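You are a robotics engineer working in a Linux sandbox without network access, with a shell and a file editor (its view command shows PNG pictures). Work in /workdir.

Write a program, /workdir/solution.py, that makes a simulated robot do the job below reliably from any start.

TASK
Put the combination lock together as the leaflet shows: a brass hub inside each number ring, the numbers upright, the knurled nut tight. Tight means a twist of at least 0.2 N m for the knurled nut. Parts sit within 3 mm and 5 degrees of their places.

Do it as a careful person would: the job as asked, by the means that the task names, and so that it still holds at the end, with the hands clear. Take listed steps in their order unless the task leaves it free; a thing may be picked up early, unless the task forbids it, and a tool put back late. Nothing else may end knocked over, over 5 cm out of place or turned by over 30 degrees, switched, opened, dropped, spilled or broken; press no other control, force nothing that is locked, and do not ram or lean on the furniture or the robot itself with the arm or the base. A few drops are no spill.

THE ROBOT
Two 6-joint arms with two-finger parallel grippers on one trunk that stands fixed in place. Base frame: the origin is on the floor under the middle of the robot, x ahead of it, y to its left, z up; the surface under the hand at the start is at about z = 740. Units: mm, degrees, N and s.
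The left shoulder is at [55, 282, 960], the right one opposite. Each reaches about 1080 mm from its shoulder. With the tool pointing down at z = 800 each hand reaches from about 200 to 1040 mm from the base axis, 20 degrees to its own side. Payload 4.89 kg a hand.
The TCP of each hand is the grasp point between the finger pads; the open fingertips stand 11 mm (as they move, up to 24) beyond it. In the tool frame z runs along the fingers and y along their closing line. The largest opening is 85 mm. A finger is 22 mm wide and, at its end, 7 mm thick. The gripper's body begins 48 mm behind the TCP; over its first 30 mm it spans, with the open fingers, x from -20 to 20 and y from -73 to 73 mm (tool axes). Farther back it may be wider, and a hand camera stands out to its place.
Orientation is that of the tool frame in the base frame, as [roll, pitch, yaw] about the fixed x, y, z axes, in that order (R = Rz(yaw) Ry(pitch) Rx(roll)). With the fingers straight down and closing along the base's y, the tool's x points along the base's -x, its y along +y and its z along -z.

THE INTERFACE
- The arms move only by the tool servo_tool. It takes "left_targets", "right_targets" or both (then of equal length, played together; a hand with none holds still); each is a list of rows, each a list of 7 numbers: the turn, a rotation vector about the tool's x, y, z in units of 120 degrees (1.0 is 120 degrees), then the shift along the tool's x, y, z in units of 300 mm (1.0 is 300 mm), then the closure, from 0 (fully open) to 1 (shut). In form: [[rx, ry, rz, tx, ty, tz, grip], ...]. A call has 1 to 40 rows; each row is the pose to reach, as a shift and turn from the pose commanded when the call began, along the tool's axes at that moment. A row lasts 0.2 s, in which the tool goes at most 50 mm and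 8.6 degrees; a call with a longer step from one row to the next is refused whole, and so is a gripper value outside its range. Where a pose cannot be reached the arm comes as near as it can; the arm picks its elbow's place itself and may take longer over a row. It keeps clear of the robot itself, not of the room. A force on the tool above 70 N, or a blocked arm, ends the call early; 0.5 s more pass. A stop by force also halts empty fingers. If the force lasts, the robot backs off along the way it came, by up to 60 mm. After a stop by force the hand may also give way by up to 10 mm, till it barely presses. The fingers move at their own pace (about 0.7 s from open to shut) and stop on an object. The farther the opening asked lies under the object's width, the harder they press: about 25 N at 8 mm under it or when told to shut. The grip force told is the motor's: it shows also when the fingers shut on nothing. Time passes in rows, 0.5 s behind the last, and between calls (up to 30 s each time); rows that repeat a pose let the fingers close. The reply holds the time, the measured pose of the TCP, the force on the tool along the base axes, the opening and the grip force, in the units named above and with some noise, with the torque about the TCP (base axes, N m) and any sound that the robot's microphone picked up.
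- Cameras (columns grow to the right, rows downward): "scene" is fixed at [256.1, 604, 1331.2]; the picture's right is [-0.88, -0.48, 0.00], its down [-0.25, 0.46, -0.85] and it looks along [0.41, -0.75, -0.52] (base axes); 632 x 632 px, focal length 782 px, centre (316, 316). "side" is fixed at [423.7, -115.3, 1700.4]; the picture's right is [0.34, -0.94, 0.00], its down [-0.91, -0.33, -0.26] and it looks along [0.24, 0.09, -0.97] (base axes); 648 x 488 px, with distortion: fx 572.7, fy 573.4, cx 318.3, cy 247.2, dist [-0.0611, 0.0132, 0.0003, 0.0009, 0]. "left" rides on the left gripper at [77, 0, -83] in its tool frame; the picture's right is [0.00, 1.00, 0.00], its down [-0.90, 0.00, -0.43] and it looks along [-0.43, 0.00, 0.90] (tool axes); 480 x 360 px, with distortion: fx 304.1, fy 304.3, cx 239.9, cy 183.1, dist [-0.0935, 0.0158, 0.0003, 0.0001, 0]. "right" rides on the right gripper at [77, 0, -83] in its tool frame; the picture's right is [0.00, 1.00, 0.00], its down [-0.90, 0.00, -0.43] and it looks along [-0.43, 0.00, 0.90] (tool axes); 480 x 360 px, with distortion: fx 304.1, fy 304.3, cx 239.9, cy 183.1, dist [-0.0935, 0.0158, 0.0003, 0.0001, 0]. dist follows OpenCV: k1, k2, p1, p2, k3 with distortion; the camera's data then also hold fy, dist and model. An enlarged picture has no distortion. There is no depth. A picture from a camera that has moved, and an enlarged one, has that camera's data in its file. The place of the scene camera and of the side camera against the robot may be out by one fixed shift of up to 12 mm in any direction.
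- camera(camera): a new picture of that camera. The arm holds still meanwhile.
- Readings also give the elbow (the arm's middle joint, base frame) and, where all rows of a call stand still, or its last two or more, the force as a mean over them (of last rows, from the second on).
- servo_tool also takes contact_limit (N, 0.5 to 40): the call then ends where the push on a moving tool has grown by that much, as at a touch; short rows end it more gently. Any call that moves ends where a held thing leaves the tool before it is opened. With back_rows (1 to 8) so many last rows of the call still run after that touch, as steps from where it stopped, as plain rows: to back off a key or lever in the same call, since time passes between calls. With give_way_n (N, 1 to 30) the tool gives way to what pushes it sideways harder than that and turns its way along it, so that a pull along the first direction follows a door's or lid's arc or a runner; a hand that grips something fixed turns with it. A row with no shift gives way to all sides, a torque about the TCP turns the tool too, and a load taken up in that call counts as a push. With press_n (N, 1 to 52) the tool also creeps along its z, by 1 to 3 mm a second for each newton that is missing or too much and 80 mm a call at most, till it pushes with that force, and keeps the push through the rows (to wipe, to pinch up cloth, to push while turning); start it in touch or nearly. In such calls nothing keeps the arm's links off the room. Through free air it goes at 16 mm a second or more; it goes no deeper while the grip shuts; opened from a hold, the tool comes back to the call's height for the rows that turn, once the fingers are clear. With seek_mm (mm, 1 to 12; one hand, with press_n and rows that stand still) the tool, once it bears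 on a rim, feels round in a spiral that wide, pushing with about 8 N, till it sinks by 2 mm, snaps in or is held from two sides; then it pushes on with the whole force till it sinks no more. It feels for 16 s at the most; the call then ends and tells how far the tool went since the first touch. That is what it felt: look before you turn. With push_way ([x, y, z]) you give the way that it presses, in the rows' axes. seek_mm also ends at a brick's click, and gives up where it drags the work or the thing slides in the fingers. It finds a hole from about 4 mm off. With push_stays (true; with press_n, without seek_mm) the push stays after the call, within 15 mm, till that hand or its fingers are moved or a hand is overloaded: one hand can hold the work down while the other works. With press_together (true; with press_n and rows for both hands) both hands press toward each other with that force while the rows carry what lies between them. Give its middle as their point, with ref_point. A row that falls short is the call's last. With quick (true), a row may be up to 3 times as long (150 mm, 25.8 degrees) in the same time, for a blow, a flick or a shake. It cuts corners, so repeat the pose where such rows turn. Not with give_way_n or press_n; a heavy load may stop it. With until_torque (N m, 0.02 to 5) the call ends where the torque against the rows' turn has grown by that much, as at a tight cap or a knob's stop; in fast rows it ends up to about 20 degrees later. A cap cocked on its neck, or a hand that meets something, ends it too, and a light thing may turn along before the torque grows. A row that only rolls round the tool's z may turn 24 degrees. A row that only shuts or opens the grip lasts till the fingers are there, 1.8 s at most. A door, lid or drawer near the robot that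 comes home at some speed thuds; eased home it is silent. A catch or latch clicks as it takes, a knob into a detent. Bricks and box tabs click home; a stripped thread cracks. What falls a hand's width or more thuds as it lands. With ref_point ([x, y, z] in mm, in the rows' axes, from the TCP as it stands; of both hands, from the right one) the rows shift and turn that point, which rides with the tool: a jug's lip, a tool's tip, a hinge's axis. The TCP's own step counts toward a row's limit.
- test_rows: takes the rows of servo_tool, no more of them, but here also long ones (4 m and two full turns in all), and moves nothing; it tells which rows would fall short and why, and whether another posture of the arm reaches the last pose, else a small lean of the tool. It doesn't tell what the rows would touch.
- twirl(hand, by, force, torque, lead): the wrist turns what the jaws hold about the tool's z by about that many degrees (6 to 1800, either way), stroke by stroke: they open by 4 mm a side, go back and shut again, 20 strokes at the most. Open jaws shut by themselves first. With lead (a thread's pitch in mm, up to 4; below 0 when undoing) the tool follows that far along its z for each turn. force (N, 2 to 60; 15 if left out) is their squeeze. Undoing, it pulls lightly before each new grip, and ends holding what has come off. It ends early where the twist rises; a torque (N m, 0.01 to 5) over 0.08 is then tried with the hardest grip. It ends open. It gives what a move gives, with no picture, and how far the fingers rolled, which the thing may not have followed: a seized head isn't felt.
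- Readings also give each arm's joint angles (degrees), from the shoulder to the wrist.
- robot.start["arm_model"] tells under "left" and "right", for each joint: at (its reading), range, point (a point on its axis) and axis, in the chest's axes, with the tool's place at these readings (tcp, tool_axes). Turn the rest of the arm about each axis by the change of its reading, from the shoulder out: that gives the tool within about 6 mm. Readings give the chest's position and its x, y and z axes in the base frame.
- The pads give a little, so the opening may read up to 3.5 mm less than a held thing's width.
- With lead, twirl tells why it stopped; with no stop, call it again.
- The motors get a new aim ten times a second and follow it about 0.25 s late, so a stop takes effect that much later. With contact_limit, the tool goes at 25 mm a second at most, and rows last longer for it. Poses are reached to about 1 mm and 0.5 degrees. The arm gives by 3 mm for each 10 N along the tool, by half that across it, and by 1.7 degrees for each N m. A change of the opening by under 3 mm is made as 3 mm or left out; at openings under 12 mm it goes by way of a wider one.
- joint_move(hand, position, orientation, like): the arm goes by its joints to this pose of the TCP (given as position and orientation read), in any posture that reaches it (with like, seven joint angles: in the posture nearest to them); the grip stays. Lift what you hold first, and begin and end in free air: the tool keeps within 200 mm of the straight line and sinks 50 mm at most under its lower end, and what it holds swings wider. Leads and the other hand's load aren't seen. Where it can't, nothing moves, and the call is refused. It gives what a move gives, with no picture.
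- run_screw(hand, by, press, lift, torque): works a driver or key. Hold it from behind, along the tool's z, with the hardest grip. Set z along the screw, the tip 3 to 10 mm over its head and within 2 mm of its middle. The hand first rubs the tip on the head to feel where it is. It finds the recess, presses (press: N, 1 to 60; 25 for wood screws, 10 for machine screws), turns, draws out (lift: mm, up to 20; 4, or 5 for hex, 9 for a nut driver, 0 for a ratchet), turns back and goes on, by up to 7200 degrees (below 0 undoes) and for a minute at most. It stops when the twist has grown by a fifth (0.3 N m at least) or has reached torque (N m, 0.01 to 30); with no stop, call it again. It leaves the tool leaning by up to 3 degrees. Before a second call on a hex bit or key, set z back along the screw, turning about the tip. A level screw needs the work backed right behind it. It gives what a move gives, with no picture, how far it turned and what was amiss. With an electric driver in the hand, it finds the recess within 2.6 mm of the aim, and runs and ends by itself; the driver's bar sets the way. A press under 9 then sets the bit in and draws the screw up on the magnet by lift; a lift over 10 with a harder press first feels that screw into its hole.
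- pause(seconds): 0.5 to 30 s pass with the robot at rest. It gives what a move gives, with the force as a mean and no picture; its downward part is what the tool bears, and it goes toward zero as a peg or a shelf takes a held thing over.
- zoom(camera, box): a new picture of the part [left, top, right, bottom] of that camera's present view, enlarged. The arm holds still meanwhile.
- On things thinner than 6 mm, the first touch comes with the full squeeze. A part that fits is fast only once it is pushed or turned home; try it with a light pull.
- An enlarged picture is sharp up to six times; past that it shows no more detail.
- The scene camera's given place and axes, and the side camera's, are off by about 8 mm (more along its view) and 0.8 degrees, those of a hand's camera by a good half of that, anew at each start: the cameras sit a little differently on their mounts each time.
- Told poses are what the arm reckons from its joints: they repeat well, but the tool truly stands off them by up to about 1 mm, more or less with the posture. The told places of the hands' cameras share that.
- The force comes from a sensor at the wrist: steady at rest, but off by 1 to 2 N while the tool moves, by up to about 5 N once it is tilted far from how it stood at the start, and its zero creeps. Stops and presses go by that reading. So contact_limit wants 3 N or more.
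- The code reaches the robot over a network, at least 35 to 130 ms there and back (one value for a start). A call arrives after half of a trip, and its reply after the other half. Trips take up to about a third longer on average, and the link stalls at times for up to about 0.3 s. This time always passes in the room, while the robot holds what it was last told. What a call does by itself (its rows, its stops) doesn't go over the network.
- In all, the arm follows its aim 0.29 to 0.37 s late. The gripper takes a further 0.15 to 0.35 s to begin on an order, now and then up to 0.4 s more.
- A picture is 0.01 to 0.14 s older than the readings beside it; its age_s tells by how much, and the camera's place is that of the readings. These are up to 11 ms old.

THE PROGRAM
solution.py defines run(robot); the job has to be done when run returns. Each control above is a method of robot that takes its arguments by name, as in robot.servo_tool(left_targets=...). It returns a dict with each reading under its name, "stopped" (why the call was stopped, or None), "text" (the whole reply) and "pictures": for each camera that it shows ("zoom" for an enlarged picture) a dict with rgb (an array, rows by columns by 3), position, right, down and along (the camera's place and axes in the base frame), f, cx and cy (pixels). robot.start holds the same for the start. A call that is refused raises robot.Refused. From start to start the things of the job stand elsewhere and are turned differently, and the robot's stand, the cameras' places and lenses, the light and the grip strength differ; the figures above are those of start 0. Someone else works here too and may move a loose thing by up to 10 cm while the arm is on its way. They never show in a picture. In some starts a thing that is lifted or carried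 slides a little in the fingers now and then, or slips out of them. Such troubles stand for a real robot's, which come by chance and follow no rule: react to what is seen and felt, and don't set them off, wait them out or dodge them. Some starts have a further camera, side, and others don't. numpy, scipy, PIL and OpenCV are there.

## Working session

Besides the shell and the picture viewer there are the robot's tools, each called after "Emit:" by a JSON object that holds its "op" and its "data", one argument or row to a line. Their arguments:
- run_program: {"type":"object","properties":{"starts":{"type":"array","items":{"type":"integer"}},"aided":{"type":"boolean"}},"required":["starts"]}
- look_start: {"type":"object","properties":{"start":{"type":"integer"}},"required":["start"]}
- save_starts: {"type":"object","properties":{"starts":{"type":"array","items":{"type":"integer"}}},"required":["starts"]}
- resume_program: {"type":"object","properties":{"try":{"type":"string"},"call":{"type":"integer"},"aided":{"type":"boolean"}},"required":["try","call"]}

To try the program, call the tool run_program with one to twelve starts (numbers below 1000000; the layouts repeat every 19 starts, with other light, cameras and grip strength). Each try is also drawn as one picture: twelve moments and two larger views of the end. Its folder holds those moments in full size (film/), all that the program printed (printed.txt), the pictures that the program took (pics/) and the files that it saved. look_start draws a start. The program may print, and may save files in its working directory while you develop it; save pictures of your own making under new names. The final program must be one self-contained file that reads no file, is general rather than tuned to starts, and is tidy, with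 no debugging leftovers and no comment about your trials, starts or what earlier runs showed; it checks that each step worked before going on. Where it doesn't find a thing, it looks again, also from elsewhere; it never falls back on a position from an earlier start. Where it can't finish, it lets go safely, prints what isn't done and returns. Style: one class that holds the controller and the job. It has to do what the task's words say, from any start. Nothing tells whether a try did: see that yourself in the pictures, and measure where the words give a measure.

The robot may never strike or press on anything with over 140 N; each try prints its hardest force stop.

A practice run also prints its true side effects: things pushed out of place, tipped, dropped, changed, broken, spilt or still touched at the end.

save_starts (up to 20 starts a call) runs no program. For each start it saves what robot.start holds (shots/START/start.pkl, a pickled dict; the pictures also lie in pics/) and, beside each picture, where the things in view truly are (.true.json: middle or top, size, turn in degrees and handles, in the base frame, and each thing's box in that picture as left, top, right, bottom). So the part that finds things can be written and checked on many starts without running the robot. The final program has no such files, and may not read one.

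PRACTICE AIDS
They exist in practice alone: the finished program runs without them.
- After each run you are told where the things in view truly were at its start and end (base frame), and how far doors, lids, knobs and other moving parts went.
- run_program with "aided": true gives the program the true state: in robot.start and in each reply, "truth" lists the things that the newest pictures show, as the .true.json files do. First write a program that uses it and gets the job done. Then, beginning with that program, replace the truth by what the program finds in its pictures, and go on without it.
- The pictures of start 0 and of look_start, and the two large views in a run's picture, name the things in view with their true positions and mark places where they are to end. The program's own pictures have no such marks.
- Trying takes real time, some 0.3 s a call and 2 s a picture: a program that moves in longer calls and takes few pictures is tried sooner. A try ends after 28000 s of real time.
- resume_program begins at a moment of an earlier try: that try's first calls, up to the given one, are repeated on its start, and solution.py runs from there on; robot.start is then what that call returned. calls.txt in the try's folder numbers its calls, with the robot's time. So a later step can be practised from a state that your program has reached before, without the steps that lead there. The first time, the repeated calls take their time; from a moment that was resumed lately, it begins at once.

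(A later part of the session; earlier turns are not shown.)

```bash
                best = SimpleNamespace(cost=cost, hand=hands[0], position=position, axes=axes)
        return best

    # ------------------------------------------------------------- handling parts

    def relook(self, hand, part):
        """Measures a loose part afresh; it is forgotten if it is no longer there."""
        picture = self.shoot(hand, part.centre, SHAPES[part.kind][0] + 10)
        fit = self.locate(picture, self.part_profile(part.kind), part.centre, self.axes_near(part.axis, 10, 10), 8)
        if not fit or np.linalg.norm(fit.centre - part.centre) > 14:
            self.parts.remove(part)
            raise RuntimeError(f"the {part.kind} is no longer where it was")
        part.centre, part.axis = fit.centre, fit.axis
        return picture

    def grips(self, hand, kind):
        return (-4 < self.reading[hand + "_finger_gap"] - 2 * SHAPES[kind][0] < 2
                and self.reading[hand + "_grasp_force"] > 4)

    def pick(self, kind):
        """Takes the handiest loose part of a kind and lifts it."""
        plans = [(self.plan_grasp(part), part) for part in self.parts if part.kind == kind]
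        plans = [(plan.cost, index, plan, part) for index, (plan, part) in enumerate(plans) if plan]
        if not plans:
            self.parts = [part for part in self.parts if part.kind != kind]
            raise RuntimeError(f"no {kind} was found that can be gripped")
        _, _, plan, part = min(plans)
        for lift in (150, 32, 32, 32):
            hand, axes, above = plan.hand, plan.axes, plan.position + lift * UP
            self.opening[hand] = 2 * SHAPES[kind][0] + FINGER_ROOM
            if lift < 100 and self.is_over(hand, above, axes):
                self.move(hand, above, axes, step=20)
            else:
                self.travel(hand, above, axes)
            self.relook(hand, part)
            plan = self.plan_grasp(part)
            if not plan:
                raise RuntimeError(f"the {kind} is hemmed in")
            if lift < 100 and self.is_over(plan.hand, plan.position, plan.axes):
                break
        else:
            raise RuntimeError(f"no steady grasp was found on the {kind}")
        self.move(hand, plan.position + 16 * UP, plan.axes, step=10)
        self.move(hand, plan.position, step=4, contact_limit=5)
        position, axes = self.pose(hand)
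        self.parts.remove(part)
        if position[2] - plan.position[2] > 2.5:
            self.parts.clear()
            raise RuntimeError(f"the fingers met something beside the {kind}")
        self.set_fingers(hand, 2 * SHAPES[kind][0] - 10)
        if not self.grips(hand, kind):
            raise RuntimeError(f"the fingers missed the {kind}")
        self.held = SimpleNamespace(kind=kind, hand=hand, axis=part.axis @ axes,
                                    centre=(part.centre - position) @ axes * [1, 0, 1])
        self.rise(hand)

    def is_over(self, hand, position, axes):
        """Whether the hand already stands nearly straight over a pose."""
        now, now_axes = self.aim[hand]
        return (hand == self.active and np.linalg.norm((now - position)[:2]) < 4
                and np.linalg.norm(self.rotvec(now_axes.T @ axes)) < 4)

    def measure_held(self):
        """Measures how the part sits in the fingers. Returns False if it can't be made out."""
        held = self.held
        if not self.grips(held.hand, held.kind):
            raise RuntimeError(f"the {held.kind} has slipped out")
        position, axes = self.pose(held.hand)
        centre = position + axes @ held.centre
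        picture = self.shoot(held.hand, centre, SHAPES[held.kind][0] + 7)
        for spread, reach in ((12, 4), (48, 10)):
            tilts = [axes @ self.turn([0, tilt, 0]) @ held.axis for tilt in range(-spread, spread + 1, 6)]
            fit = self.locate(picture, self.part_profile(held.kind), centre, tilts, reach,
                              np.arange(-reach, reach + 1, 3.3))
            if fit:
                held.centre, held.axis = (fit.centre - position) @ axes, fit.axis @ axes
                if held.kind != "ring" and held.axis[2] > 0:
                    held.axis = -held.axis
                return True
        return False

    def sits_well(self):
        """Whether the held part can go onto the spindle from this grip."""
        held = self.held
        radius, height = SHAPES[held.kind][0], SHAPES[held.kind][4]
        tip, lean = self.fingertip(2 * radius), self.lean_for(held.axis)
        if held.kind == "nut" and (abs(lean) > 4 or abs(held.centre[0]) > 3):
            return False
        return (-10 < lean < 25 and self.pad_cover(held.kind, held.centre, held.axis, tip) > 0.35
                and self.fingers_below() < (7 if held.kind == "washer" else 1) and height > 0)

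    def fingers_below(self):
        """How far the fingertips stand out under the held part."""
        held = self.held
        tip = self.fingertip(2 * SHAPES[held.kind][0])
        return max((held.centre - [x, 0, tip]) @ held.axis for x in (-10, 10)) - SHAPES[held.kind][4] / 2

    def release(self):
        held, self.held = self.held, None
        self.set_fingers(held.hand, 2 * SHAPES[held.kind][0] + FINGER_ROOM)
        self.rise(held.hand)

    def lay_down(self):
        """Sets the held part on a free place of the board, as nearly upright as the hand can."""
        held = self.held
        hand, body = held.hand, self.hand_points(held.kind)
        lean = np.clip(self.lean_for(held.axis), -MAX_LEAN, MAX_LEAN)
        spots = [self.from_board(x, y, self.board_z(hand))
                 for x, y in product(range(-70, 71, 20), range(-220, 221, 20))]
        spots.sort(key=lambda spot: np.linalg.norm(spot - self.aim[hand][0]))
        for room, yaw, spot in product((55, 35), (0, -45, 45, -90, 90), spots):
            axes = self.down(yaw, lean)
            position = spot - axes @ held.centre
            if (self.relief(spot[None], room)[0] <= 0
                    and all(self.reaches(hand, position + lift * UP, axes) for lift in (0, 160))):
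                floor = self.board_z(hand) + self.lowest(body, position, axes, 3)
                if floor < position[2] + 20:
                    break
        else:
            raise RuntimeError(f"there is no free place for the {held.kind}")
        self.travel(hand, position + 40 * UP, axes)
        self.move(hand, position - 2 * UP, step=3, contact_limit=3)
        self.move(hand, self.aim[hand][0] + 0.3 * UP)
        self.release()
        self.view(spot, 170)
        guess = spot + 6 * UP
        part = self.identify(self.shoot(self.active, guess, 45), guess, [held.kind])
        if part:
            self.parts.append(part)

    # ------------------------------------------------------------------ assembling

    def seat_z(self, hand):
        """The height of the present part's middle once it is home."""
        kind, seat = STEPS[self.done]
        return self.tip_z[hand] - SPINDLE_LENGTH + seat + SHAPES[kind][4] / 2

    def upright_pose(self, centre):
        """The hand's pose that holds the part upright with its middle at a point."""
        axes = self.down(0, self.lean_for(self.held.axis))
        axes = self.turn(np.degrees(np.cross(axes @ self.held.axis, UP))) @ axes
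        return centre - axes @ self.held.centre, axes

    def measure_tip(self, hand):
        """Measures the spindle's tip from beside it."""
        tip = np.append(self.tip[:2], self.tip_z[hand])
        picture = self.shoot(hand, tip - 8 * UP, 20)
        fit = self.locate(picture, self.barrel_profile(), tip, [UP], 8, (0,), tilt_play=0.3)
        if not fit:
            raise RuntimeError("the spindle is no longer where it was")
        self.tip = self.to_plane(picture, self.project(picture, fit.centre), tip[2])

    def thread_on(self):
        """Lowers the held part over the spindle. Returns False if it needs a better grip."""
        held = self.held
        hand, half = held.hand, SHAPES[held.kind][4] / 2
        for _ in range(3):
            if not self.sits_well():
                return False
            self.travel(hand, *self.upright_pose(np.append(self.tip[:2] + [30, 0], self.tip_z[hand] + half + 18)))
            if not (self.measure_held() and self.sits_well()):
                return False
            self.measure_tip(hand)
            below = max(self.fingers_below(), 0)
            self.move(hand, *self.upright_pose(self.tip + (half + below + 6) * UP), step=15)
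            home = self.tip[2] + half - 5 if held.kind == "nut" else self.seat_z(hand)
            goal = self.upright_pose(np.append(self.tip[:2], home + below - 1))
            self.move(hand, *goal, step=4, contact_limit=7)
            position, axes = self.pose(hand)
            short = (position + axes @ held.centre)[2] - home - below
            if short < (4.2 if held.kind == "nut" else 2.5):
                return True
            self.rise(hand)
        return False

    def look_at_stack(self):
        """How far the present step's part is from its seat: (mm, degrees), or None if unseen."""
        kind = STEPS[self.done][0]
        hand = self.view(self.tip, 52)
        seat = np.append(self.tip[:2], self.seat_z(hand))
        fit = self.locate(self.shoot(hand, seat + 4 * UP, 28), self.part_profile(kind), seat, [UP], 2.5, (0,))
        return fit and (np.linalg.norm(fit.centre - seat), self.angle(fit.axis, UP))

    def is_seated(self):
        state = self.look_at_stack()
        return bool(state) and state[0] < 3 and state[1] < 5

    def tighten(self):
        hand = self.held.hand
        for _ in range(4):
            reply = self.call("twirl", hand=hand, by=1200, force=20, torque=NUT_TORQUE, lead=THREAD_PITCH)
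            self.aim[hand] = self.pose(hand)
            if "twist" in reply["text"]:
                break

    def do_step(self):
        """One attempt at the present step of the leaflet."""
        kind = STEPS[self.done][0]
        if kind in self.missing():
            self.survey()
        self.pick(kind)
        if not self.thread_on():
            self.lay_down()
            return False
        if kind == "nut":
            self.tighten()
        self.release()
        return self.is_seated()

    def recover(self):
        """Brings the hands to a safe, empty state after a step has gone wrong."""
        if self.held and self.grips(self.held.hand, self.held.kind):
            self.lay_down()
        elif self.held:
            self.release()
        elif self.active:
            self.rise(self.active)

    def assemble(self):
        for hand in HANDS:
            self.park(hand)
        self.find_lock()
        for hand in HANDS:
            self.calibrate(hand)
        self.find_lock()
        while self.done < len(STEPS):
            for _ in range(ATTEMPTS):
                try:
                    if self.do_step():
                        break
                except RuntimeError as trouble:
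                    print(f"Step {self.done + 2}: {trouble}.")
                    self.recover()
            else:
                raise RuntimeError(f"the {STEPS[self.done][0]} could not be put on")
            print(f"Step {self.done + 2}: the {STEPS[self.done][0]} is in its place.")
            self.done += 1
        self.park(self.active)


def run(robot):
    LockAssembler(robot).assemble()
E
sed -i 's/from scipy.ndimage import gaussian_filter1d/from scipy.ndimage import gaussian_filter1d, map_coordinates/' dev/main.py
cat > dev/hooks.py <<'E'

# ---- development hooks
import os, time, traceback, pickle, sys
np.set_printoptions(precision=2, suppress=True, linewidth=170)
class Dev(LockAssembler):
    n=0; nz=0
    def log(s,*a):
        print(f'[{s.n}|{s.reading["time_s"]:.0f}s]',*a,file=LOG,flush=True)
    def call(s,control,**k):
        r=super().call(control,**k); s.n+=1
        if control=='zoom': s.nz+=1
        extra=[x for x in r['text'].split('\n') if x and not x.startswith(('left','right','chest','time','stops so far'))]
        if control not in('zoom','camera') and (r['stopped'] or extra or len(k)>1):
            h=k.get('hand') or ('left' if 'left_targets' in k else 'right')
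            s.log('  ',control,h,r[h+'_position'],r[h+'_orientation'],'F',r[h+'_contact_force'],'M',r[h+'_moment'],'gap',r[h+'_finger_gap'],[e[:60] if 'as was asked' in e else e for e in extra],r['stopped'] if r['stopped'] not in extra else '')
        return r
    def locate(s,picture,profile,centre,axes,reach,depths=(-4,0,4),tilt_play=15.0):
        t=time.process_time()
        fits=[s.refine(picture,profile,g,a,tilt_play) for _,g,a in s.search(picture,profile,centre,axes,reach,depths)[:0]]
        global GOOD_FIT
        keep=GOOD_FIT; GOOD_FIT=-1
        try: fit=super().locate(picture,profile,centre,axes,reach,depths,tilt_play)
        finally: GOOD_FIT=keep
        who=sys._getframe(1).f_code.co_name
        if who.startswith('<'): who=sys._getframe(2).f_code.co_name
        kind=next((k for k in SHAPES if s.part_profile(k)==profile),'barrel')
        if fit is None: s.log('locate',who,kind,'NONE'); return None
        ok=fit.score>GOOD_FIT
        s.log('ID' if who=='identify' else 'locate',who,kind,f'z{s.nz}',fit.centre,'d',fit.centre-centre,'tilt',np.degrees(np.arcsin(fit.axis[:2])),f'score {fit.score:.2f}',len(axes),f'{time.process_time()-t:.1f}s','' if ok else 'REJ')
        if ok or who!='identify':
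            im=picture.rgb.copy()
            for u in s.outline(picture,profile,fit.centre,fit.axis,70)[1]: cv2.circle(im,(int(u[0]+.5),int(u[1]+.5)),1,(0,255,0),-1)
            cv2.imwrite(f'o{s.nz:03d}_{who}_{kind}_{len(axes)}_{fit.score:.2f}.jpg',im[...,::-1])
        return fit if ok else None
    def calibrate(s,h):
        super().calibrate(h); s.log('CAL',h,s.mount[h],s.tip)
    def find_lock(s,*a):
        super().find_lock(*a); s.log('LOCK',s.tip,np.degrees(np.arctan2(s.board_axes[1,0],s.board_axes[0,0])),s.leaflet and (s.leaflet.front,round(s.leaflet.low),round(s.leaflet.high),np.degrees(s.leaflet.axes[1,0]).round(1)))
    def survey(s,*a):
        r=super().survey(*a); s.log('SURVEY',[(p.kind,*np.round(p.centre).astype(int).tolist(),int(s.angle(p.axis,UP))) for p in s.parts],'missing',s.missing()); return r
    def plan_grasp(s,part):
        t=time.process_time(); p=super().plan_grasp(part)
        if p: s.log('plan',part.kind,part.centre,p.hand,f'cost {p.cost:.1f} yaw {np.degrees(np.arctan2(-p.axes[0,1],p.axes[1,1])):.0f} lean {np.degrees(np.arcsin(-p.axes[2,0])):.0f} in hand',(part.centre-p.position)@p.axes,f'{time.process_time()-t:.1f}s')
        else: s.log('plan',part.kind,part.centre,'NONE')
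        return p
    def measure_held(s):
        c,a=s.held.centre,s.held.axis; r=super().measure_held()
        s.log('HELD',s.held.kind,r,c,'->',s.held.centre,f'lean {s.lean_for(a):.1f} -> {s.lean_for(s.held.axis):.1f} roll {np.degrees(s.held.axis[1]):.1f} below {s.fingers_below():.1f} gap',s.reading[s.held.hand+'_finger_gap']); return r
    def release(s,*a):
        h=s.held; p,R=s.pose(h.hand); s.log('RELEASE',h.kind,'over seat',p+R@h.centre-np.append(s.tip[:2],s.seat_z(h.hand)),'F',s.reading[h.hand+'_contact_force']); return super().release(*a)
    def do_step(s):
        s.log('==== STEP',s.done,STEPS[s.done][0])
        pickle.dump({k:v for k,v in vars(s).items() if k not in('robot','reading','do_step')},open(f'state{s.n:03d}.pkl','wb'))
        try: r=super().do_step()
        except Exception as e: s.log('EXC',repr(e)); raise
        s.log('result',r); return r
def run(robot):
    global LOG
    LOG=open('log.txt','w')
    try: Dev(robot).assemble()
    except Exception: traceback.print_exc(file=LOG); raise
    finally: LOG.close()
E
cat dev/main.py dev/hooks.py > solution.py; python3 -c "import solution"; df -h /workdir | tail -1; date
```

```text
/dev/vda        252G  1.5G   80G   2% /
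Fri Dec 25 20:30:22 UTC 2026
```

Emit:
{"op": "run_program", "data": {
  "starts": [2]
}}

```text
start 2: the program crashed; ended at 46 s after 26 calls; force stops 0; side effects: none; picture: runs/006_start2/film.png
truly, at the start (base frame, mm): brass hub middle [758.0, 42.0, 754.0], turned -80.0 degrees; number ring middle [636.0, 331.0, 754.0], turned -178.0 degrees; brass hub middle [613.0, 188.0, 754.0], turned 33.0 degrees; number ring middle [778.0, 359.0, 752.0], turned -20.0 degrees; brass hub middle [624.0, -17.0, 754.0], turned 64.0 degrees; number ring middle [688.0, 263.0, 754.0], turned 30.0 degrees; brass hub middle [716.0, 75.0, 754.0], turned -54.0 degrees; number ring middle [739.0, 184.0, 754.0], turned 94.0 degrees; thrust washer middle [570.0, 205.0, 759.0], turned -90.0 degrees; end collar middle [454.0, 90.0, 746.0], turned 16.0 degrees; knurled nut middle [458.0, 253.0, 747.0], turned -168.0 degrees; yellow t-shirt middle [723.0, -321.0, 772.0], its own corners (two of the hem, then the upper outer ends) [[644.0, -325.0, 741.0], [716.0, -317.0, 741.0], [772.0, -419.0, 741.0], [668.0, -244.0, 741.0]], the middle of its top edge [807.0, -343.0, 745.0], 20% lying open; lock barrel middle [665.0, 130.0, 808.0], turned -90.0 degrees; lock board middle [650.0, 130.0, 757.0], turned -90.0 degrees; lock leaflet middle [924.0, 105.0, 873.0], turned -93.0 degrees
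truly, at the end (base frame, mm): brass hub middle [758.0, 42.0, 754.0], turned -80.0 degrees; number ring middle [636.0, 331.0, 754.0], turned -178.0 degrees; brass hub middle [613.0, 188.0, 754.0], turned 33.0 degrees; number ring middle [778.0, 359.0, 752.0], turned -20.0 degrees; brass hub middle [624.0, -17.0, 754.0], turned 64.0 degrees; number ring middle [688.0, 263.0, 754.0], turned 30.0 degrees; brass hub middle [716.0, 75.0, 754.0], turned -54.0 degrees; number ring middle [739.0, 184.0, 754.0], turned 94.0 degrees; thrust washer middle [570.0, 205.0, 759.0], turned -90.0 degrees; end collar middle [454.0, 90.0, 746.0], turned 16.0 degrees; knurled nut middle [458.0, 253.0, 747.0], turned -168.0 degrees; lock barrel middle [665.0, 130.0, 808.0], turned -90.0 degrees; lock board middle [650.0, 130.0, 757.0], turned -90.0 degrees; lock leaflet middle [924.0, 105.0, 873.0], turned -93.0 degrees; new gear middle [590.0, -600.0, 767.0], turned -90.0 degrees; yellow t-shirt middle [723.0, -321.0, 772.0], its own corners (two of the hem, then the upper outer ends) [[644.0, -325.0, 741.0], [716.0, -317.0, 741.0], [772.0, -419.0, 741.0], [668.0, -244.0, 741.0]], the middle of its top edge [807.0, -343.0, 745.0], 20% lying open
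Traceback (most recent call last):
  File "solution.py", line 958, in run
    try: Dev(robot).assemble()
         ~~~~~~~~~~~~~~~~~~~^^
  File "solution.py", line 878, in assemble
    self.find_lock()
    ~~~~~~~~~~~~~~^^
  File "solution.py", line 936, in find_lock
    super().find_lock(*a); s.log('LOCK',s.tip,np.degrees(np.arctan2(s.board_axes[1,0],s.board_axes[0,0])),s.leaflet and (s.leaflet.front,round(s.leaflet.low),round(s.leaflet.high),np.degrees(s.leaflet.axes[1,0]).round(1)))
    ~~~~~~~~~~~~~~~~~^^^^
  File "solution.py", line 473, in find_lock
    raise RuntimeError("the lock barrel was not found")
RuntimeError: the lock barrel was not found
```

```bash
cd /workdir && wc -l dev/main.py dev/hooks.py && cat dev/main.py
```

```text
  898 dev/main.py
   62 dev/hooks.py
  960 total
"""Puts the combination lock together: four hubs and rings, washer, collar and knurled nut.

Every part, and the barrel too, is a turned shape. Its outline is fitted to the edges in
enlarged hand-camera pictures, which gives its place on the bench, in the fingers and on
the spindle. Units are mm, degrees, N and N m.
"""
from functools import lru_cache
from itertools import product
from types import SimpleNamespace

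import cv2
import numpy as np
from scipy.ndimage import gaussian_filter1d, map_coordinates
from scipy.optimize import least_squares
from scipy.spatial import cKDTree
from scipy.spatial.transform import Rotation

UP = np.array([0.0, 0.0, 1.0])
HANDS = {"left": 1, "right": -1}

# Outer radius, outer and inner radius of the flat face, bore radius, height.
SHAPES = {
    "hub": (10.4, 9.5, 7.15, 6.37, 11.0),
    "ring": (18.0, 17.2, 11.95, 10.95, 11.0),
    "washer": (16.33, 16.33, 6.74, 6.74, 1.9),
    "collar": (18.0, 17.2, 7.42, 6.4, 12.0),
    "nut": (13.9, 13.0, 6.12, 5.3, 14.0),
}
# The leaflet's order, with the height of each part's seat over the barrel's shoulder.
STEPS = [(kind, 11.0 * level) for level in range(4) for kind in ("hub", "ring")]
STEPS += [("washer", 44.0), ("collar", 46.0), ("nut", 58.0)]

SPINDLE_LENGTH = 69.0
BOARD_SIZE = np.array([240.0, 540.0])
BOARD_THICKNESS = 9.0
TIP_OVER_BOARD = 118.5
TABLE_Z = 740.0
LEAFLET_WIDTH, LEAFLET_DEPTH, LEAFLET_HEIGHT = 420.0, 193.0, 265.0
THREAD_PITCH = 1.5
NUT_TORQUE = 0.4

FULL_OPENING = 85.0
FINGER_ROOM = 9.0
MAX_LEAN = 45.0
GOOD_FIT = 0.36
ATTEMPTS = 10


class LockAssembler:
    """The controller of both arms and the job that they do."""

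    def __init__(self, robot):
        self.robot = robot
        self.reading = dict(robot.start)
        self.aim = {hand: self.pose(hand) for hand in HANDS}
        self.opening = {hand: FULL_OPENING for hand in HANDS}
        self.lens = {hand: self.read_lens(hand) for hand in HANDS}
        self.mount = {hand: np.zeros(6) for hand in HANDS}
        self.active = None
        self.held = None
        self.tip = None
        self.tip_z = {hand: TABLE_Z + BOARD_THICKNESS + TIP_OVER_BOARD for hand in HANDS}
        self.board_axes = np.eye(2)
        self.leaflet = None
        self.washer_bar = None
        self.parts = []
        self.done = 0

    # ------------------------------------------------------------------ geometry

    @staticmethod
    def unit(v):
        return v / np.linalg.norm(v, axis=-1, keepdims=True)

    @staticmethod
    def turn(rotvec):
        return Rotation.from_rotvec(rotvec, degrees=True).as_matrix()

    @staticmethod
    def rotvec(matrix):
        return Rotation.from_matrix(matrix).as_rotvec(degrees=True)

    @staticmethod
    def angle(a, b):
        return np.degrees(np.arccos(np.clip(a @ b, -1, 1)))

    def frame(self, axis):
        """Axes whose third one is the given direction."""
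        x = self.unit(np.cross([0, 1, 0] if abs(axis[1]) < 0.9 else [1, 0, 0], axis))
        return np.column_stack([x, np.cross(axis, x), axis])

    def down(self, yaw=0.0, lean=0.0):
        """Tool axes with the fingers down; a positive lean lowers the camera's side."""
        return self.turn(yaw * UP) @ self.turn([0, -lean, 0]) @ np.diag([-1.0, 1.0, -1.0])

    @staticmethod
    def lean_for(axis):
        """The lean of the hand that sets upright an axis given in the tool frame."""
        return np.degrees(np.arctan2(-axis[0], -axis[2]))

    @staticmethod
    def fingertip(opening):
        """How far the fingertips stand beyond the TCP."""
        return np.sqrt(57.15 ** 2 - (opening / 2 - 6.1) ** 2) - 33.15

    # -------------------------------------------------------------------- motion

    def call(self, control, **arguments):
        reply = getattr(self.robot, control)(**arguments)
        self.reading.update(reply)
        return reply

    def pose(self, hand):
        axes = Rotation.from_euler("xyz", self.reading[hand + "_orientation"], degrees=True)
        return np.array(self.reading[hand + "_position"], float), axes.as_matrix()

    @staticmethod
    def reaches(hand, position, axes):
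        """Whether the arm gets to this pose without stretching its elbow out."""
        wrist = position - 242 * axes[:, 2] - [60, 420 * HANDS[hand], 960]
        out = np.sqrt(max(wrist[:2] @ wrist[:2] - 137 ** 2, 1))
        heading = np.arctan2(wrist[1], wrist[0]) + HANDS[hand] * np.arctan2(137, out)
        link = np.array([-axes[2, 2], axes[:2, 2] @ [np.cos(heading), np.sin(heading)]])
        span = np.linalg.norm([out, wrist[2]] - 100 * link / np.linalg.norm(link))
        return 250 < span < 800

    def move(self, hand, position, axes=None, step=45.0, **options):
        """Moves in a straight line. Returns True if a touch that was asked for ended it."""
        start, start_axes = self.aim[hand]
        axes = start_axes if axes is None else axes
        shift = (position - start) @ start_axes
        twist = self.rotvec(start_axes.T @ axes)
        count = np.ceil(max(np.linalg.norm(shift) / step, np.linalg.norm(twist) / 8, 1))
        count = int(min(count, 39))
        closure = float(np.clip(1 - self.opening[hand] / FULL_OPENING, 0, 1))
        rows = [[*(twist * part / 120).tolist(), *(shift * part / 300).tolist(), closure]
                for part in np.minimum(np.arange(1, count + 2) / count, 1)]
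        stopped = self.call("servo_tool", **{hand + "_targets": rows}, **options)["stopped"]
        got, got_axes = self.aim[hand] = self.pose(hand)
        if stopped:
            if options and "as was asked" in stopped:
                return True
            raise RuntimeError(stopped)
        miss, tilt = got - position, self.rotvec(axes.T @ got_axes)
        if np.linalg.norm(miss) > 4 or np.linalg.norm(tilt) > 3:
            raise RuntimeError(f"the {hand} arm fell short of its aim")
        # Each move ends a little off at random, so the readings only trim the known aim.
        self.aim[hand] = position + 0.25 * miss, axes @ self.turn(0.25 * tilt)
        return False

    def set_fingers(self, hand, opening):
        self.opening[hand] = opening
        row = [0.0] * 6 + [float(np.clip(1 - opening / FULL_OPENING, 0, 1))]
        self.call("servo_tool", **{hand + "_targets": [row] * 2})

    def rise(self, hand):
        """Goes straight up until the fingers and what they hold clear the spindle."""
        position = self.aim[hand][0]
        lack = self.tip_z[hand] + 50 - position[2]
        if lack > 3:
            self.move(hand, position + lack * UP, step=25)

    def travel(self, hand, position, axes):
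        """Goes up, across and down, with the other hand out of the way."""
        if self.active not in (None, hand):
            self.park(self.active)
        self.active = hand
        self.rise(hand)
        lack = max(self.tip_z[hand] + 50 - position[2], 0)
        self.move(hand, position + lack * UP, axes)
        if lack:
            self.move(hand, position, step=20)

    def park(self, hand):
        self.rise(hand)
        self.move(hand, np.array([430, 470 * HANDS[hand], 1050]), self.down())
        self.active = None

    def hands_for(self, point):
        """The free hands, or the one that holds a part; the handier one first."""
        if self.held:
            return [self.held.hand]
        return sorted(HANDS, key=lambda hand: -HANDS[hand] * point[1] - 60 * (hand == self.active))

    def view(self, point, height, yaw=0.0):
        """Brings a hand over a point so that its camera sees it, and returns that hand."""
        for lean, hand in product((0, 10, 20, 30), self.hands_for(point)):
            axes = self.down(yaw, lean)
            position = point - height * axes[:, 2]
            if self.reaches(hand, position, axes):
                self.travel(hand, position, axes)
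                return hand
        raise RuntimeError("a place to be looked at is out of reach")

    # ------------------------------------------------------------------ pictures

    def read_lens(self, hand):
        """The hand camera's lens and its given place in the tool frame."""
        picture = self.robot.start["pictures"].get(hand)
        picture = picture or self.call("camera", camera=hand)["pictures"][hand]
        position, axes = self.pose(hand)
        view = np.column_stack([picture[name] for name in ("right", "down", "along")])
        return SimpleNamespace(
            eye=(picture["position"] - position) @ axes, axes=axes.T @ view, f=picture["f"],
            centre=np.array([picture["cx"], picture["cy"]]), bend=picture.get("dist", [0, 0]),
            size=np.array(picture["rgb"].shape[1::-1], float))

    def shoot(self, hand, point, radius):
        """An enlarged picture of what lies within a radius of a point, with its edges."""
        lens, mount = self.lens[hand], self.mount[hand]
        position, axes = self.pose(hand)
        local = (((point - position) @ axes - lens.eye) @ lens.axes - mount[:3]) @ self.turn(mount[3:])
        slope = local[:2] / local[2]
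        spread = slope @ slope
        middle = lens.centre + lens.f * slope * (1 + lens.bend[0] * spread + lens.bend[1] * spread ** 2)
        half = lens.size * np.clip(radius * lens.f / local[2] / lens.size[1], 1 / 12, 1 / 2)
        middle = np.clip(middle, half, lens.size - half)
        box = np.clip([middle - half, middle + half], 0, lens.size).ravel().tolist()
        return self.develop(self.call("zoom", camera=hand, box=box)["pictures"]["zoom"], mount)

    def develop(self, raw, mount):
        given = np.column_stack([raw[name] for name in ("right", "down", "along")])
        given = Rotation.from_matrix(given).as_matrix()
        picture = SimpleNamespace(
            rgb=np.ascontiguousarray(raw["rgb"]), f=raw["f"], centre=np.array([raw["cx"], raw["cy"]]),
            given_eye=np.array(raw["position"], float), given_axes=given,
            eye=raw["position"] + given @ mount[:3], axes=given @ self.turn(mount[3:]))
        picture.edges, picture.normals, picture.contrast = self.find_edges(picture.rgb)
        return picture

    @staticmethod
    def gradient(rgb, blur):
        """The steepest colour channel's gradient, with dark tones stretched."""
        tones = cv2.GaussianBlur(np.sqrt(rgb.astype(np.float32) + 6), (0, 0), blur)
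        gx, gy = cv2.Sobel(tones, -1, 1, 0) / 8, cv2.Sobel(tones, -1, 0, 1) / 8
        channel = (gx * gx + gy * gy).argmax(2)[..., None]
        return [np.take_along_axis(g, channel, 2)[..., 0] for g in (gx, gy)]

    def find_edges(self, rgb):
        """Edge points to a fraction of a pixel, their normals (to the light) and contrast."""
        gx, gy = self.gradient(rgb, 1.0)
        y, x = np.nonzero(cv2.Canny((gx * 1000).astype(np.int16), (gy * 1000).astype(np.int16),
                                    70, 140, L2gradient=True))
        points, normals = np.column_stack([x, y]), self.unit(np.column_stack([gx[y, x], gy[y, x]]))
        before, at, after = [map_coordinates(np.hypot(gx, gy), (points + side * normals).T[::-1], order=1)
                             for side in (-1, 0, 1)]
        peak = (before - after) / (2 * np.minimum(before + after - 2 * at, -1e-6))
        return points + normals * np.clip(peak, -0.7, 0.7)[:, None], normals, at

    @staticmethod
    def project(picture, points):
        local = (points - picture.eye) @ picture.axes
        return local[..., :2] / local[..., 2:] * picture.f + picture.centre

    @staticmethod
    def to_plane(picture, pixels, z):
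        rays = np.insert((pixels - picture.centre) / picture.f, 2, 1, axis=-1) @ picture.axes.T
        return picture.eye + rays * (z - picture.eye[2]) / np.minimum(rays[..., 2:], -0.05)

    def flat_edges(self, picture, z):
        """The picture's edges laid on a level plane: places, normals and lengths there."""
        places = self.to_plane(picture, picture.edges, z)[:, :2]
        along, across = [self.to_plane(picture, picture.edges + step, z)[:, :2] - places
                         for step in (picture.normals[:, ::-1] * [1, -1], picture.normals)]
        normals = self.unit(along[:, ::-1] * [1, -1] + 1e-9)
        normals *= np.sign((normals * across).sum(1))[:, None]
        return places, normals, np.minimum(np.linalg.norm(along, axis=1), 4)

    # ------------------------------------------------------ fitting turned shapes

    @staticmethod
    def part_profile(kind):
        """The corners (radius, height) of a part's section, about its middle."""
        radius, outer, inner, bore, height = SHAPES[kind]
        top = [(bore, height / 2 - inner + bore), (inner, height / 2),
               (outer, height / 2), (radius, height / 2 - radius + outer)]
        return tuple(dict.fromkeys(top + [(r, -z) for r, z in reversed(top)]))

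    def barrel_profile(self):
        """The section of as much of the barrel as is still bare, about the spindle's tip."""
        bare = SPINDLE_LENGTH - STEPS[self.done][1] - 11 * (STEPS[self.done][0] == "ring")
        corners = [(0, 0), (4, 0), (4, -1.5), (5, -2.3), (5, -10.5)]
        if bare > 12:
            corners += [(5.97, -11.8), (5.97, -bare)]
        if not self.done:
            corners += [(18, -bare), (18, -87)]
        return tuple(corners + [(0, corners[-1][1])])

    @staticmethod
    @lru_cache(maxsize=None)
    def solid(profile):
        """A mask of the section's inside, in cells of 0.05 mm, starting 100 mm down."""
        mask = np.zeros((2400, 400), np.uint8)
        cv2.fillPoly(mask, [np.round((np.array(profile) + [0, 100]) * 20).astype(np.int32)], 1)
        return cv2.erode(mask, np.ones((3, 3), np.uint8)) > 0

    def outline(self, picture, profile, centre, axis, count):
        """Points on the shape's visible edges: in space, in pixels, their normals, lengths."""
        axes = self.frame(axis)
        eye = (picture.eye - centre) @ axes
        around = np.linspace(0, 2 * np.pi, count, endpoint=False)
        spokes = np.column_stack([np.cos(around), np.sin(around), 0 * around])
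        away, points, steps = np.hypot(*eye[:2]), [], []
        for (r, z), (next_r, next_z) in zip(profile, profile[1:] + profile[:1]):
            if r > 0:
                points.append(r * spokes + z * UP)
                steps.append(np.cross(UP, spokes) * r * 2 * np.pi / count)
            if r == next_r and z - next_z > 3 and 0 < r < away:
                heights = np.linspace(z, next_z, int((z - next_z) * count / 60))[:, None] * UP
                for side in np.arctan2(eye[1], eye[0]) + np.arccos(r / away) * np.array([-1, 1]):
                    points.append(heights + [r * np.cos(side), r * np.sin(side), 0])
                    steps.append(np.broadcast_to(heights[1] - heights[0], heights.shape))
        points, steps = np.vstack(points), np.vstack(steps)
        rays = points[:, None] + self.unit(eye - points)[:, None] * np.geomspace(0.4, 70, 26)[:, None]
        rows = np.clip(rays[..., 2] * 20 + 2000.5, 0, 2399).astype(int)
< truncated lines 320-600 >
...the hand as it shuts on a part, and the clearance that each wants."""
        radius = SHAPES[kind][0]
        wide, tip = radius + FINGER_ROOM / 2, self.fingertip(2 * radius)
        boxes = [((-11, 11), (radius, wide + 7.5), (tip - 15, tip), 3.5, 1.0),
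                 ((-11, 11), (radius, wide + 14.5), (tip - 38, tip - 5), 5.5, 1.5),
                 ((-19, 19), (0, wide + 32), (-45, tip - 39), 9, 3.5),
                 ((-20, 20), (0, 73), (-105, -45), 10, 3.5),
                 ((-40, 40), (0, 40), (-300, -105), 14, 4),
                 ((-58, -30), (0, 22), (-126, -85), 10, 4),
                 ((38, 101), (0, 15), (-130, -86), 10, 4)]
        points = np.array([(*point, margin) for *spans, pitch, margin in boxes for point in product(
            *(np.linspace(low, high, int((high - low) / pitch) + 2) for low, high in spans))])
        points = np.vstack([points, points * [1, -1, 1, 1]])
        return points[:, :3], points[:, 3]

    def lowest(self, body, position, axes, slack, ignore=None):
        """The least height of the TCP over the board at which the hand touches nothing."""
        points = body[0] @ axes.T
        return (self.relief(position + points, body[1] * slack, ignore) - points[:, 2]).max()

    @staticmethod
    def pad_cover(kind, centre, axis, tip):
        """The share of a part's height that lies well on the pads; all in the tool frame."""
        line = centre + np.linspace(-0.45, 0.45, 19)[:, None] * SHAPES[kind][4] * axis
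        return np.mean((abs(line[:, 0]) < 9) & (line[:, 2] < tip - 0.3))

    def plan_grasp(self, part):
        """The best way down onto a part, across its axis and clear of everything else."""
        kind, body = part.kind, self.hand_points(part.kind)
        tip, height = self.fingertip(2 * SHAPES[kind][0]), SHAPES[kind][4]
        if np.hypot(*part.axis[:2]) < 0.12:
            axis, yaws = UP * np.sign(part.axis[2]), range(-100, 101, 10)
        else:
            axis, heading = part.axis, np.degrees(np.arctan2(part.axis[1], part.axis[0]))
            yaws = [yaw for yaw in (heading - 180, heading, heading + 180) if abs(yaw) < 112]
        if kind != "ring" and axis[2] < 0:
            axis = -axis
        options = []
        for yaw in yaws:
            aligned = -self.lean_for(axis @ self.down(yaw))
            leans = {*np.arange(-MAX_LEAN, MAX_LEAN + 1, 7.5), np.clip(aligned, -MAX_LEAN, MAX_LEAN)}
            for lean, offset, slack in product(leans, (0, -2, 2, -4, 4, -6, 6, -8, 8), (2.5, 1.2)):
                askew = abs(self.lean_for(axis @ self.down(yaw, lean)))
                cost = askew / (3 if kind == "nut" else 10) + abs(offset) / 3 + abs(yaw) / 100 + (slack < 2)
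                options.append((cost, yaw, lean, offset, slack))
        best = None
        for cost, yaw, lean, offset, slack in sorted(options):
            if best and cost >= best.cost:
                break
            axes = self.down(yaw, lean)
            depth = height / 2 - 2 if kind != "washer" else 4
            position = part.centre + axes @ [offset, 0, depth - tip]
            hands = [hand for hand in self.hands_for(position)
                     if all(self.reaches(hand, position + lift * UP, axes) for lift in (0, 150))]
            if not hands:
                continue
            floor = self.board_z(hands[0]) + self.lowest(body, position, axes, slack, part)
            position[2] = max(position[2], floor + (1.8 if kind != "washer" else 0.2))
            cover = self.pad_cover(kind, (part.centre - position) @ axes, axis @ axes, tip)
            cost += 8 * max(0.8 - cover, 0)
            if cover > 0.35 and not (best and cost >= best.cost):
                best = SimpleNamespace(cost=cost, hand=hands[0], position=position, axes=axes)
        return best

    # ------------------------------------------------------------- handling parts

    def relook(self, hand, part):
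        """Measures a loose part afresh; it is forgotten if it is no longer there."""
        picture = self.shoot(hand, part.centre, SHAPES[part.kind][0] + 10)
        fit = self.locate(picture, self.part_profile(part.kind), part.centre, self.axes_near(part.axis, 10, 10), 8)
        if not fit or np.linalg.norm(fit.centre - part.centre) > 14:
            self.parts.remove(part)
            raise RuntimeError(f"the {part.kind} is no longer where it was")
        part.centre, part.axis = fit.centre, fit.axis
        return picture

    def grips(self, hand, kind):
        return (-4 < self.reading[hand + "_finger_gap"] - 2 * SHAPES[kind][0] < 2
                and self.reading[hand + "_grasp_force"] > 4)

    def pick(self, kind):
        """Takes the handiest loose part of a kind and lifts it."""
        plans = [(self.plan_grasp(part), part) for part in self.parts if part.kind == kind]
        plans = [(plan.cost, index, plan, part) for index, (plan, part) in enumerate(plans) if plan]
        if not plans:
            self.parts = [part for part in self.parts if part.kind != kind]
            raise RuntimeError(f"no {kind} was found that can be gripped")
        _, _, plan, part = min(plans)
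        for lift in (150, 32, 32, 32):
            hand, axes, above = plan.hand, plan.axes, plan.position + lift * UP
            self.opening[hand] = 2 * SHAPES[kind][0] + FINGER_ROOM
            if lift < 100 and self.is_over(hand, above, axes):
                self.move(hand, above, axes, step=20)
            else:
                self.travel(hand, above, axes)
            self.relook(hand, part)
            plan = self.plan_grasp(part)
            if not plan:
                raise RuntimeError(f"the {kind} is hemmed in")
            if lift < 100 and self.is_over(plan.hand, plan.position, plan.axes):
                break
        else:
            raise RuntimeError(f"no steady grasp was found on the {kind}")
        self.move(hand, plan.position + 16 * UP, plan.axes, step=10)
        self.move(hand, plan.position, step=4, contact_limit=5)
        position, axes = self.pose(hand)
        self.parts.remove(part)
        if position[2] - plan.position[2] > 2.5:
            self.parts.clear()
            raise RuntimeError(f"the fingers met something beside the {kind}")
        self.set_fingers(hand, 2 * SHAPES[kind][0] - 10)
        if not self.grips(hand, kind):
            raise RuntimeError(f"the fingers missed the {kind}")
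        self.held = SimpleNamespace(kind=kind, hand=hand, axis=part.axis @ axes,
                                    centre=(part.centre - position) @ axes * [1, 0, 1])
        self.rise(hand)

    def is_over(self, hand, position, axes):
        """Whether the hand already stands nearly straight over a pose."""
        now, now_axes = self.aim[hand]
        return (hand == self.active and np.linalg.norm((now - position)[:2]) < 4
                and np.linalg.norm(self.rotvec(now_axes.T @ axes)) < 4)

    def measure_held(self):
        """Measures how the part sits in the fingers. Returns False if it can't be made out."""
        held = self.held
        if not self.grips(held.hand, held.kind):
            raise RuntimeError(f"the {held.kind} has slipped out")
        position, axes = self.pose(held.hand)
        centre = position + axes @ held.centre
        picture = self.shoot(held.hand, centre, SHAPES[held.kind][0] + 7)
        for spread, reach in ((12, 4), (48, 10)):
            tilts = [axes @ self.turn([0, tilt, 0]) @ held.axis for tilt in range(-spread, spread + 1, 6)]
            fit = self.locate(picture, self.part_profile(held.kind), centre, tilts, reach,
                              np.arange(-reach, reach + 1, 3.3))
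            if fit:
                held.centre, held.axis = (fit.centre - position) @ axes, fit.axis @ axes
                if held.kind != "ring" and held.axis[2] > 0:
                    held.axis = -held.axis
                return True
        return False

    def sits_well(self):
        """Whether the held part can go onto the spindle from this grip."""
        held = self.held
        radius, height = SHAPES[held.kind][0], SHAPES[held.kind][4]
        tip, lean = self.fingertip(2 * radius), self.lean_for(held.axis)
        if held.kind == "nut" and (abs(lean) > 4 or abs(held.centre[0]) > 3):
            return False
        return (-10 < lean < 25 and self.pad_cover(held.kind, held.centre, held.axis, tip) > 0.35
                and self.fingers_below() < (7 if held.kind == "washer" else 1) and height > 0)

    def fingers_below(self):
        """How far the fingertips stand out under the held part."""
        held = self.held
        tip = self.fingertip(2 * SHAPES[held.kind][0])
        return max((held.centre - [x, 0, tip]) @ held.axis for x in (-10, 10)) - SHAPES[held.kind][4] / 2

    def release(self):
        held, self.held = self.held, None
        self.set_fingers(held.hand, 2 * SHAPES[held.kind][0] + FINGER_ROOM)
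        self.rise(held.hand)

    def lay_down(self):
        """Sets the held part on a free place of the board, as nearly upright as the hand can."""
        held = self.held
        hand, body = held.hand, self.hand_points(held.kind)
        lean = np.clip(self.lean_for(held.axis), -MAX_LEAN, MAX_LEAN)
        spots = [self.from_board(x, y, self.board_z(hand))
                 for x, y in product(range(-70, 71, 20), range(-220, 221, 20))]
        spots.sort(key=lambda spot: np.linalg.norm(spot - self.aim[hand][0]))
        for room, yaw, spot in product((55, 35), (0, -45, 45, -90, 90), spots):
            axes = self.down(yaw, lean)
            position = spot - axes @ held.centre
            if (self.relief(spot[None], room)[0] <= 0
                    and all(self.reaches(hand, position + lift * UP, axes) for lift in (0, 160))):
                floor = self.board_z(hand) + self.lowest(body, position, axes, 3)
                if floor < position[2] + 20:
                    break
        else:
            raise RuntimeError(f"there is no free place for the {held.kind}")
        self.travel(hand, position + 40 * UP, axes)
        self.move(hand, position - 2 * UP, step=3, contact_limit=3)
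        self.move(hand, self.aim[hand][0] + 0.3 * UP)
        self.release()
        self.view(spot, 170)
        guess = spot + 6 * UP
        part = self.identify(self.shoot(self.active, guess, 45), guess, [held.kind])
        if part:
            self.parts.append(part)

    # ------------------------------------------------------------------ assembling

    def seat_z(self, hand):
        """The height of the present part's middle once it is home."""
        kind, seat = STEPS[self.done]
        return self.tip_z[hand] - SPINDLE_LENGTH + seat + SHAPES[kind][4] / 2

    def upright_pose(self, centre):
        """The hand's pose that holds the part upright with its middle at a point."""
        axes = self.down(0, self.lean_for(self.held.axis))
        axes = self.turn(np.degrees(np.cross(axes @ self.held.axis, UP))) @ axes
        return centre - axes @ self.held.centre, axes

    def measure_tip(self, hand):
        """Measures the spindle's tip from beside it."""
        tip = np.append(self.tip[:2], self.tip_z[hand])
        picture = self.shoot(hand, tip - 8 * UP, 20)
        fit = self.locate(picture, self.barrel_profile(), tip, [UP], 8, (0,), tilt_play=0.3)
        if not fit:
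            raise RuntimeError("the spindle is no longer where it was")
        self.tip = self.to_plane(picture, self.project(picture, fit.centre), tip[2])

    def thread_on(self):
        """Lowers the held part over the spindle. Returns False if it needs a better grip."""
        held = self.held
        hand, half = held.hand, SHAPES[held.kind][4] / 2
        for _ in range(3):
            if not self.sits_well():
                return False
            self.travel(hand, *self.upright_pose(np.append(self.tip[:2] + [30, 0], self.tip_z[hand] + half + 18)))
            if not (self.measure_held() and self.sits_well()):
                return False
            self.measure_tip(hand)
            below = max(self.fingers_below(), 0)
            self.move(hand, *self.upright_pose(self.tip + (half + below + 6) * UP), step=15)
            home = self.tip[2] + half - 5 if held.kind == "nut" else self.seat_z(hand)
            goal = self.upright_pose(np.append(self.tip[:2], home + below - 1))
            self.move(hand, *goal, step=4, contact_limit=7)
            position, axes = self.pose(hand)
            short = (position + axes @ held.centre)[2] - home - below
            if short < (4.2 if held.kind == "nut" else 2.5):
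                return True
            self.rise(hand)
        return False

    def look_at_stack(self):
        """How far the present step's part is from its seat: (mm, degrees), or None if unseen."""
        kind = STEPS[self.done][0]
        hand = self.view(self.tip, 52)
        seat = np.append(self.tip[:2], self.seat_z(hand))
        fit = self.locate(self.shoot(hand, seat + 4 * UP, 28), self.part_profile(kind), seat, [UP], 2.5, (0,))
        return fit and (np.linalg.norm(fit.centre - seat), self.angle(fit.axis, UP))

    def is_seated(self):
        state = self.look_at_stack()
        return bool(state) and state[0] < 3 and state[1] < 5

    def tighten(self):
        hand = self.held.hand
        for _ in range(4):
            reply = self.call("twirl", hand=hand, by=1200, force=20, torque=NUT_TORQUE, lead=THREAD_PITCH)
            self.aim[hand] = self.pose(hand)
            if "twist" in reply["text"]:
                break

    def do_step(self):
        """One attempt at the present step of the leaflet."""
        kind = STEPS[self.done][0]
        if kind in self.missing():
            self.survey()
        self.pick(kind)
        if not self.thread_on():
            self.lay_down()
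            return False
        if kind == "nut":
            self.tighten()
        self.release()
        return self.is_seated()

    def recover(self):
        """Brings the hands to a safe, empty state after a step has gone wrong."""
        if self.held and self.grips(self.held.hand, self.held.kind):
            self.lay_down()
        elif self.held:
            self.release()
        elif self.active:
            self.rise(self.active)

    def assemble(self):
        for hand in HANDS:
            self.park(hand)
        self.find_lock()
        for hand in HANDS:
            self.calibrate(hand)
        self.find_lock()
        while self.done < len(STEPS):
            for _ in range(ATTEMPTS):
                try:
                    if self.do_step():
                        break
                except RuntimeError as trouble:
                    print(f"Step {self.done + 2}: {trouble}.")
                    self.recover()
            else:
                raise RuntimeError(f"the {STEPS[self.done][0]} could not be put on")
            print(f"Step {self.done + 2}: the {STEPS[self.done][0]} is in its place.")
            self.done += 1
        self.park(self.active)


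def run(robot):
    LockAssembler(robot).assemble()
```

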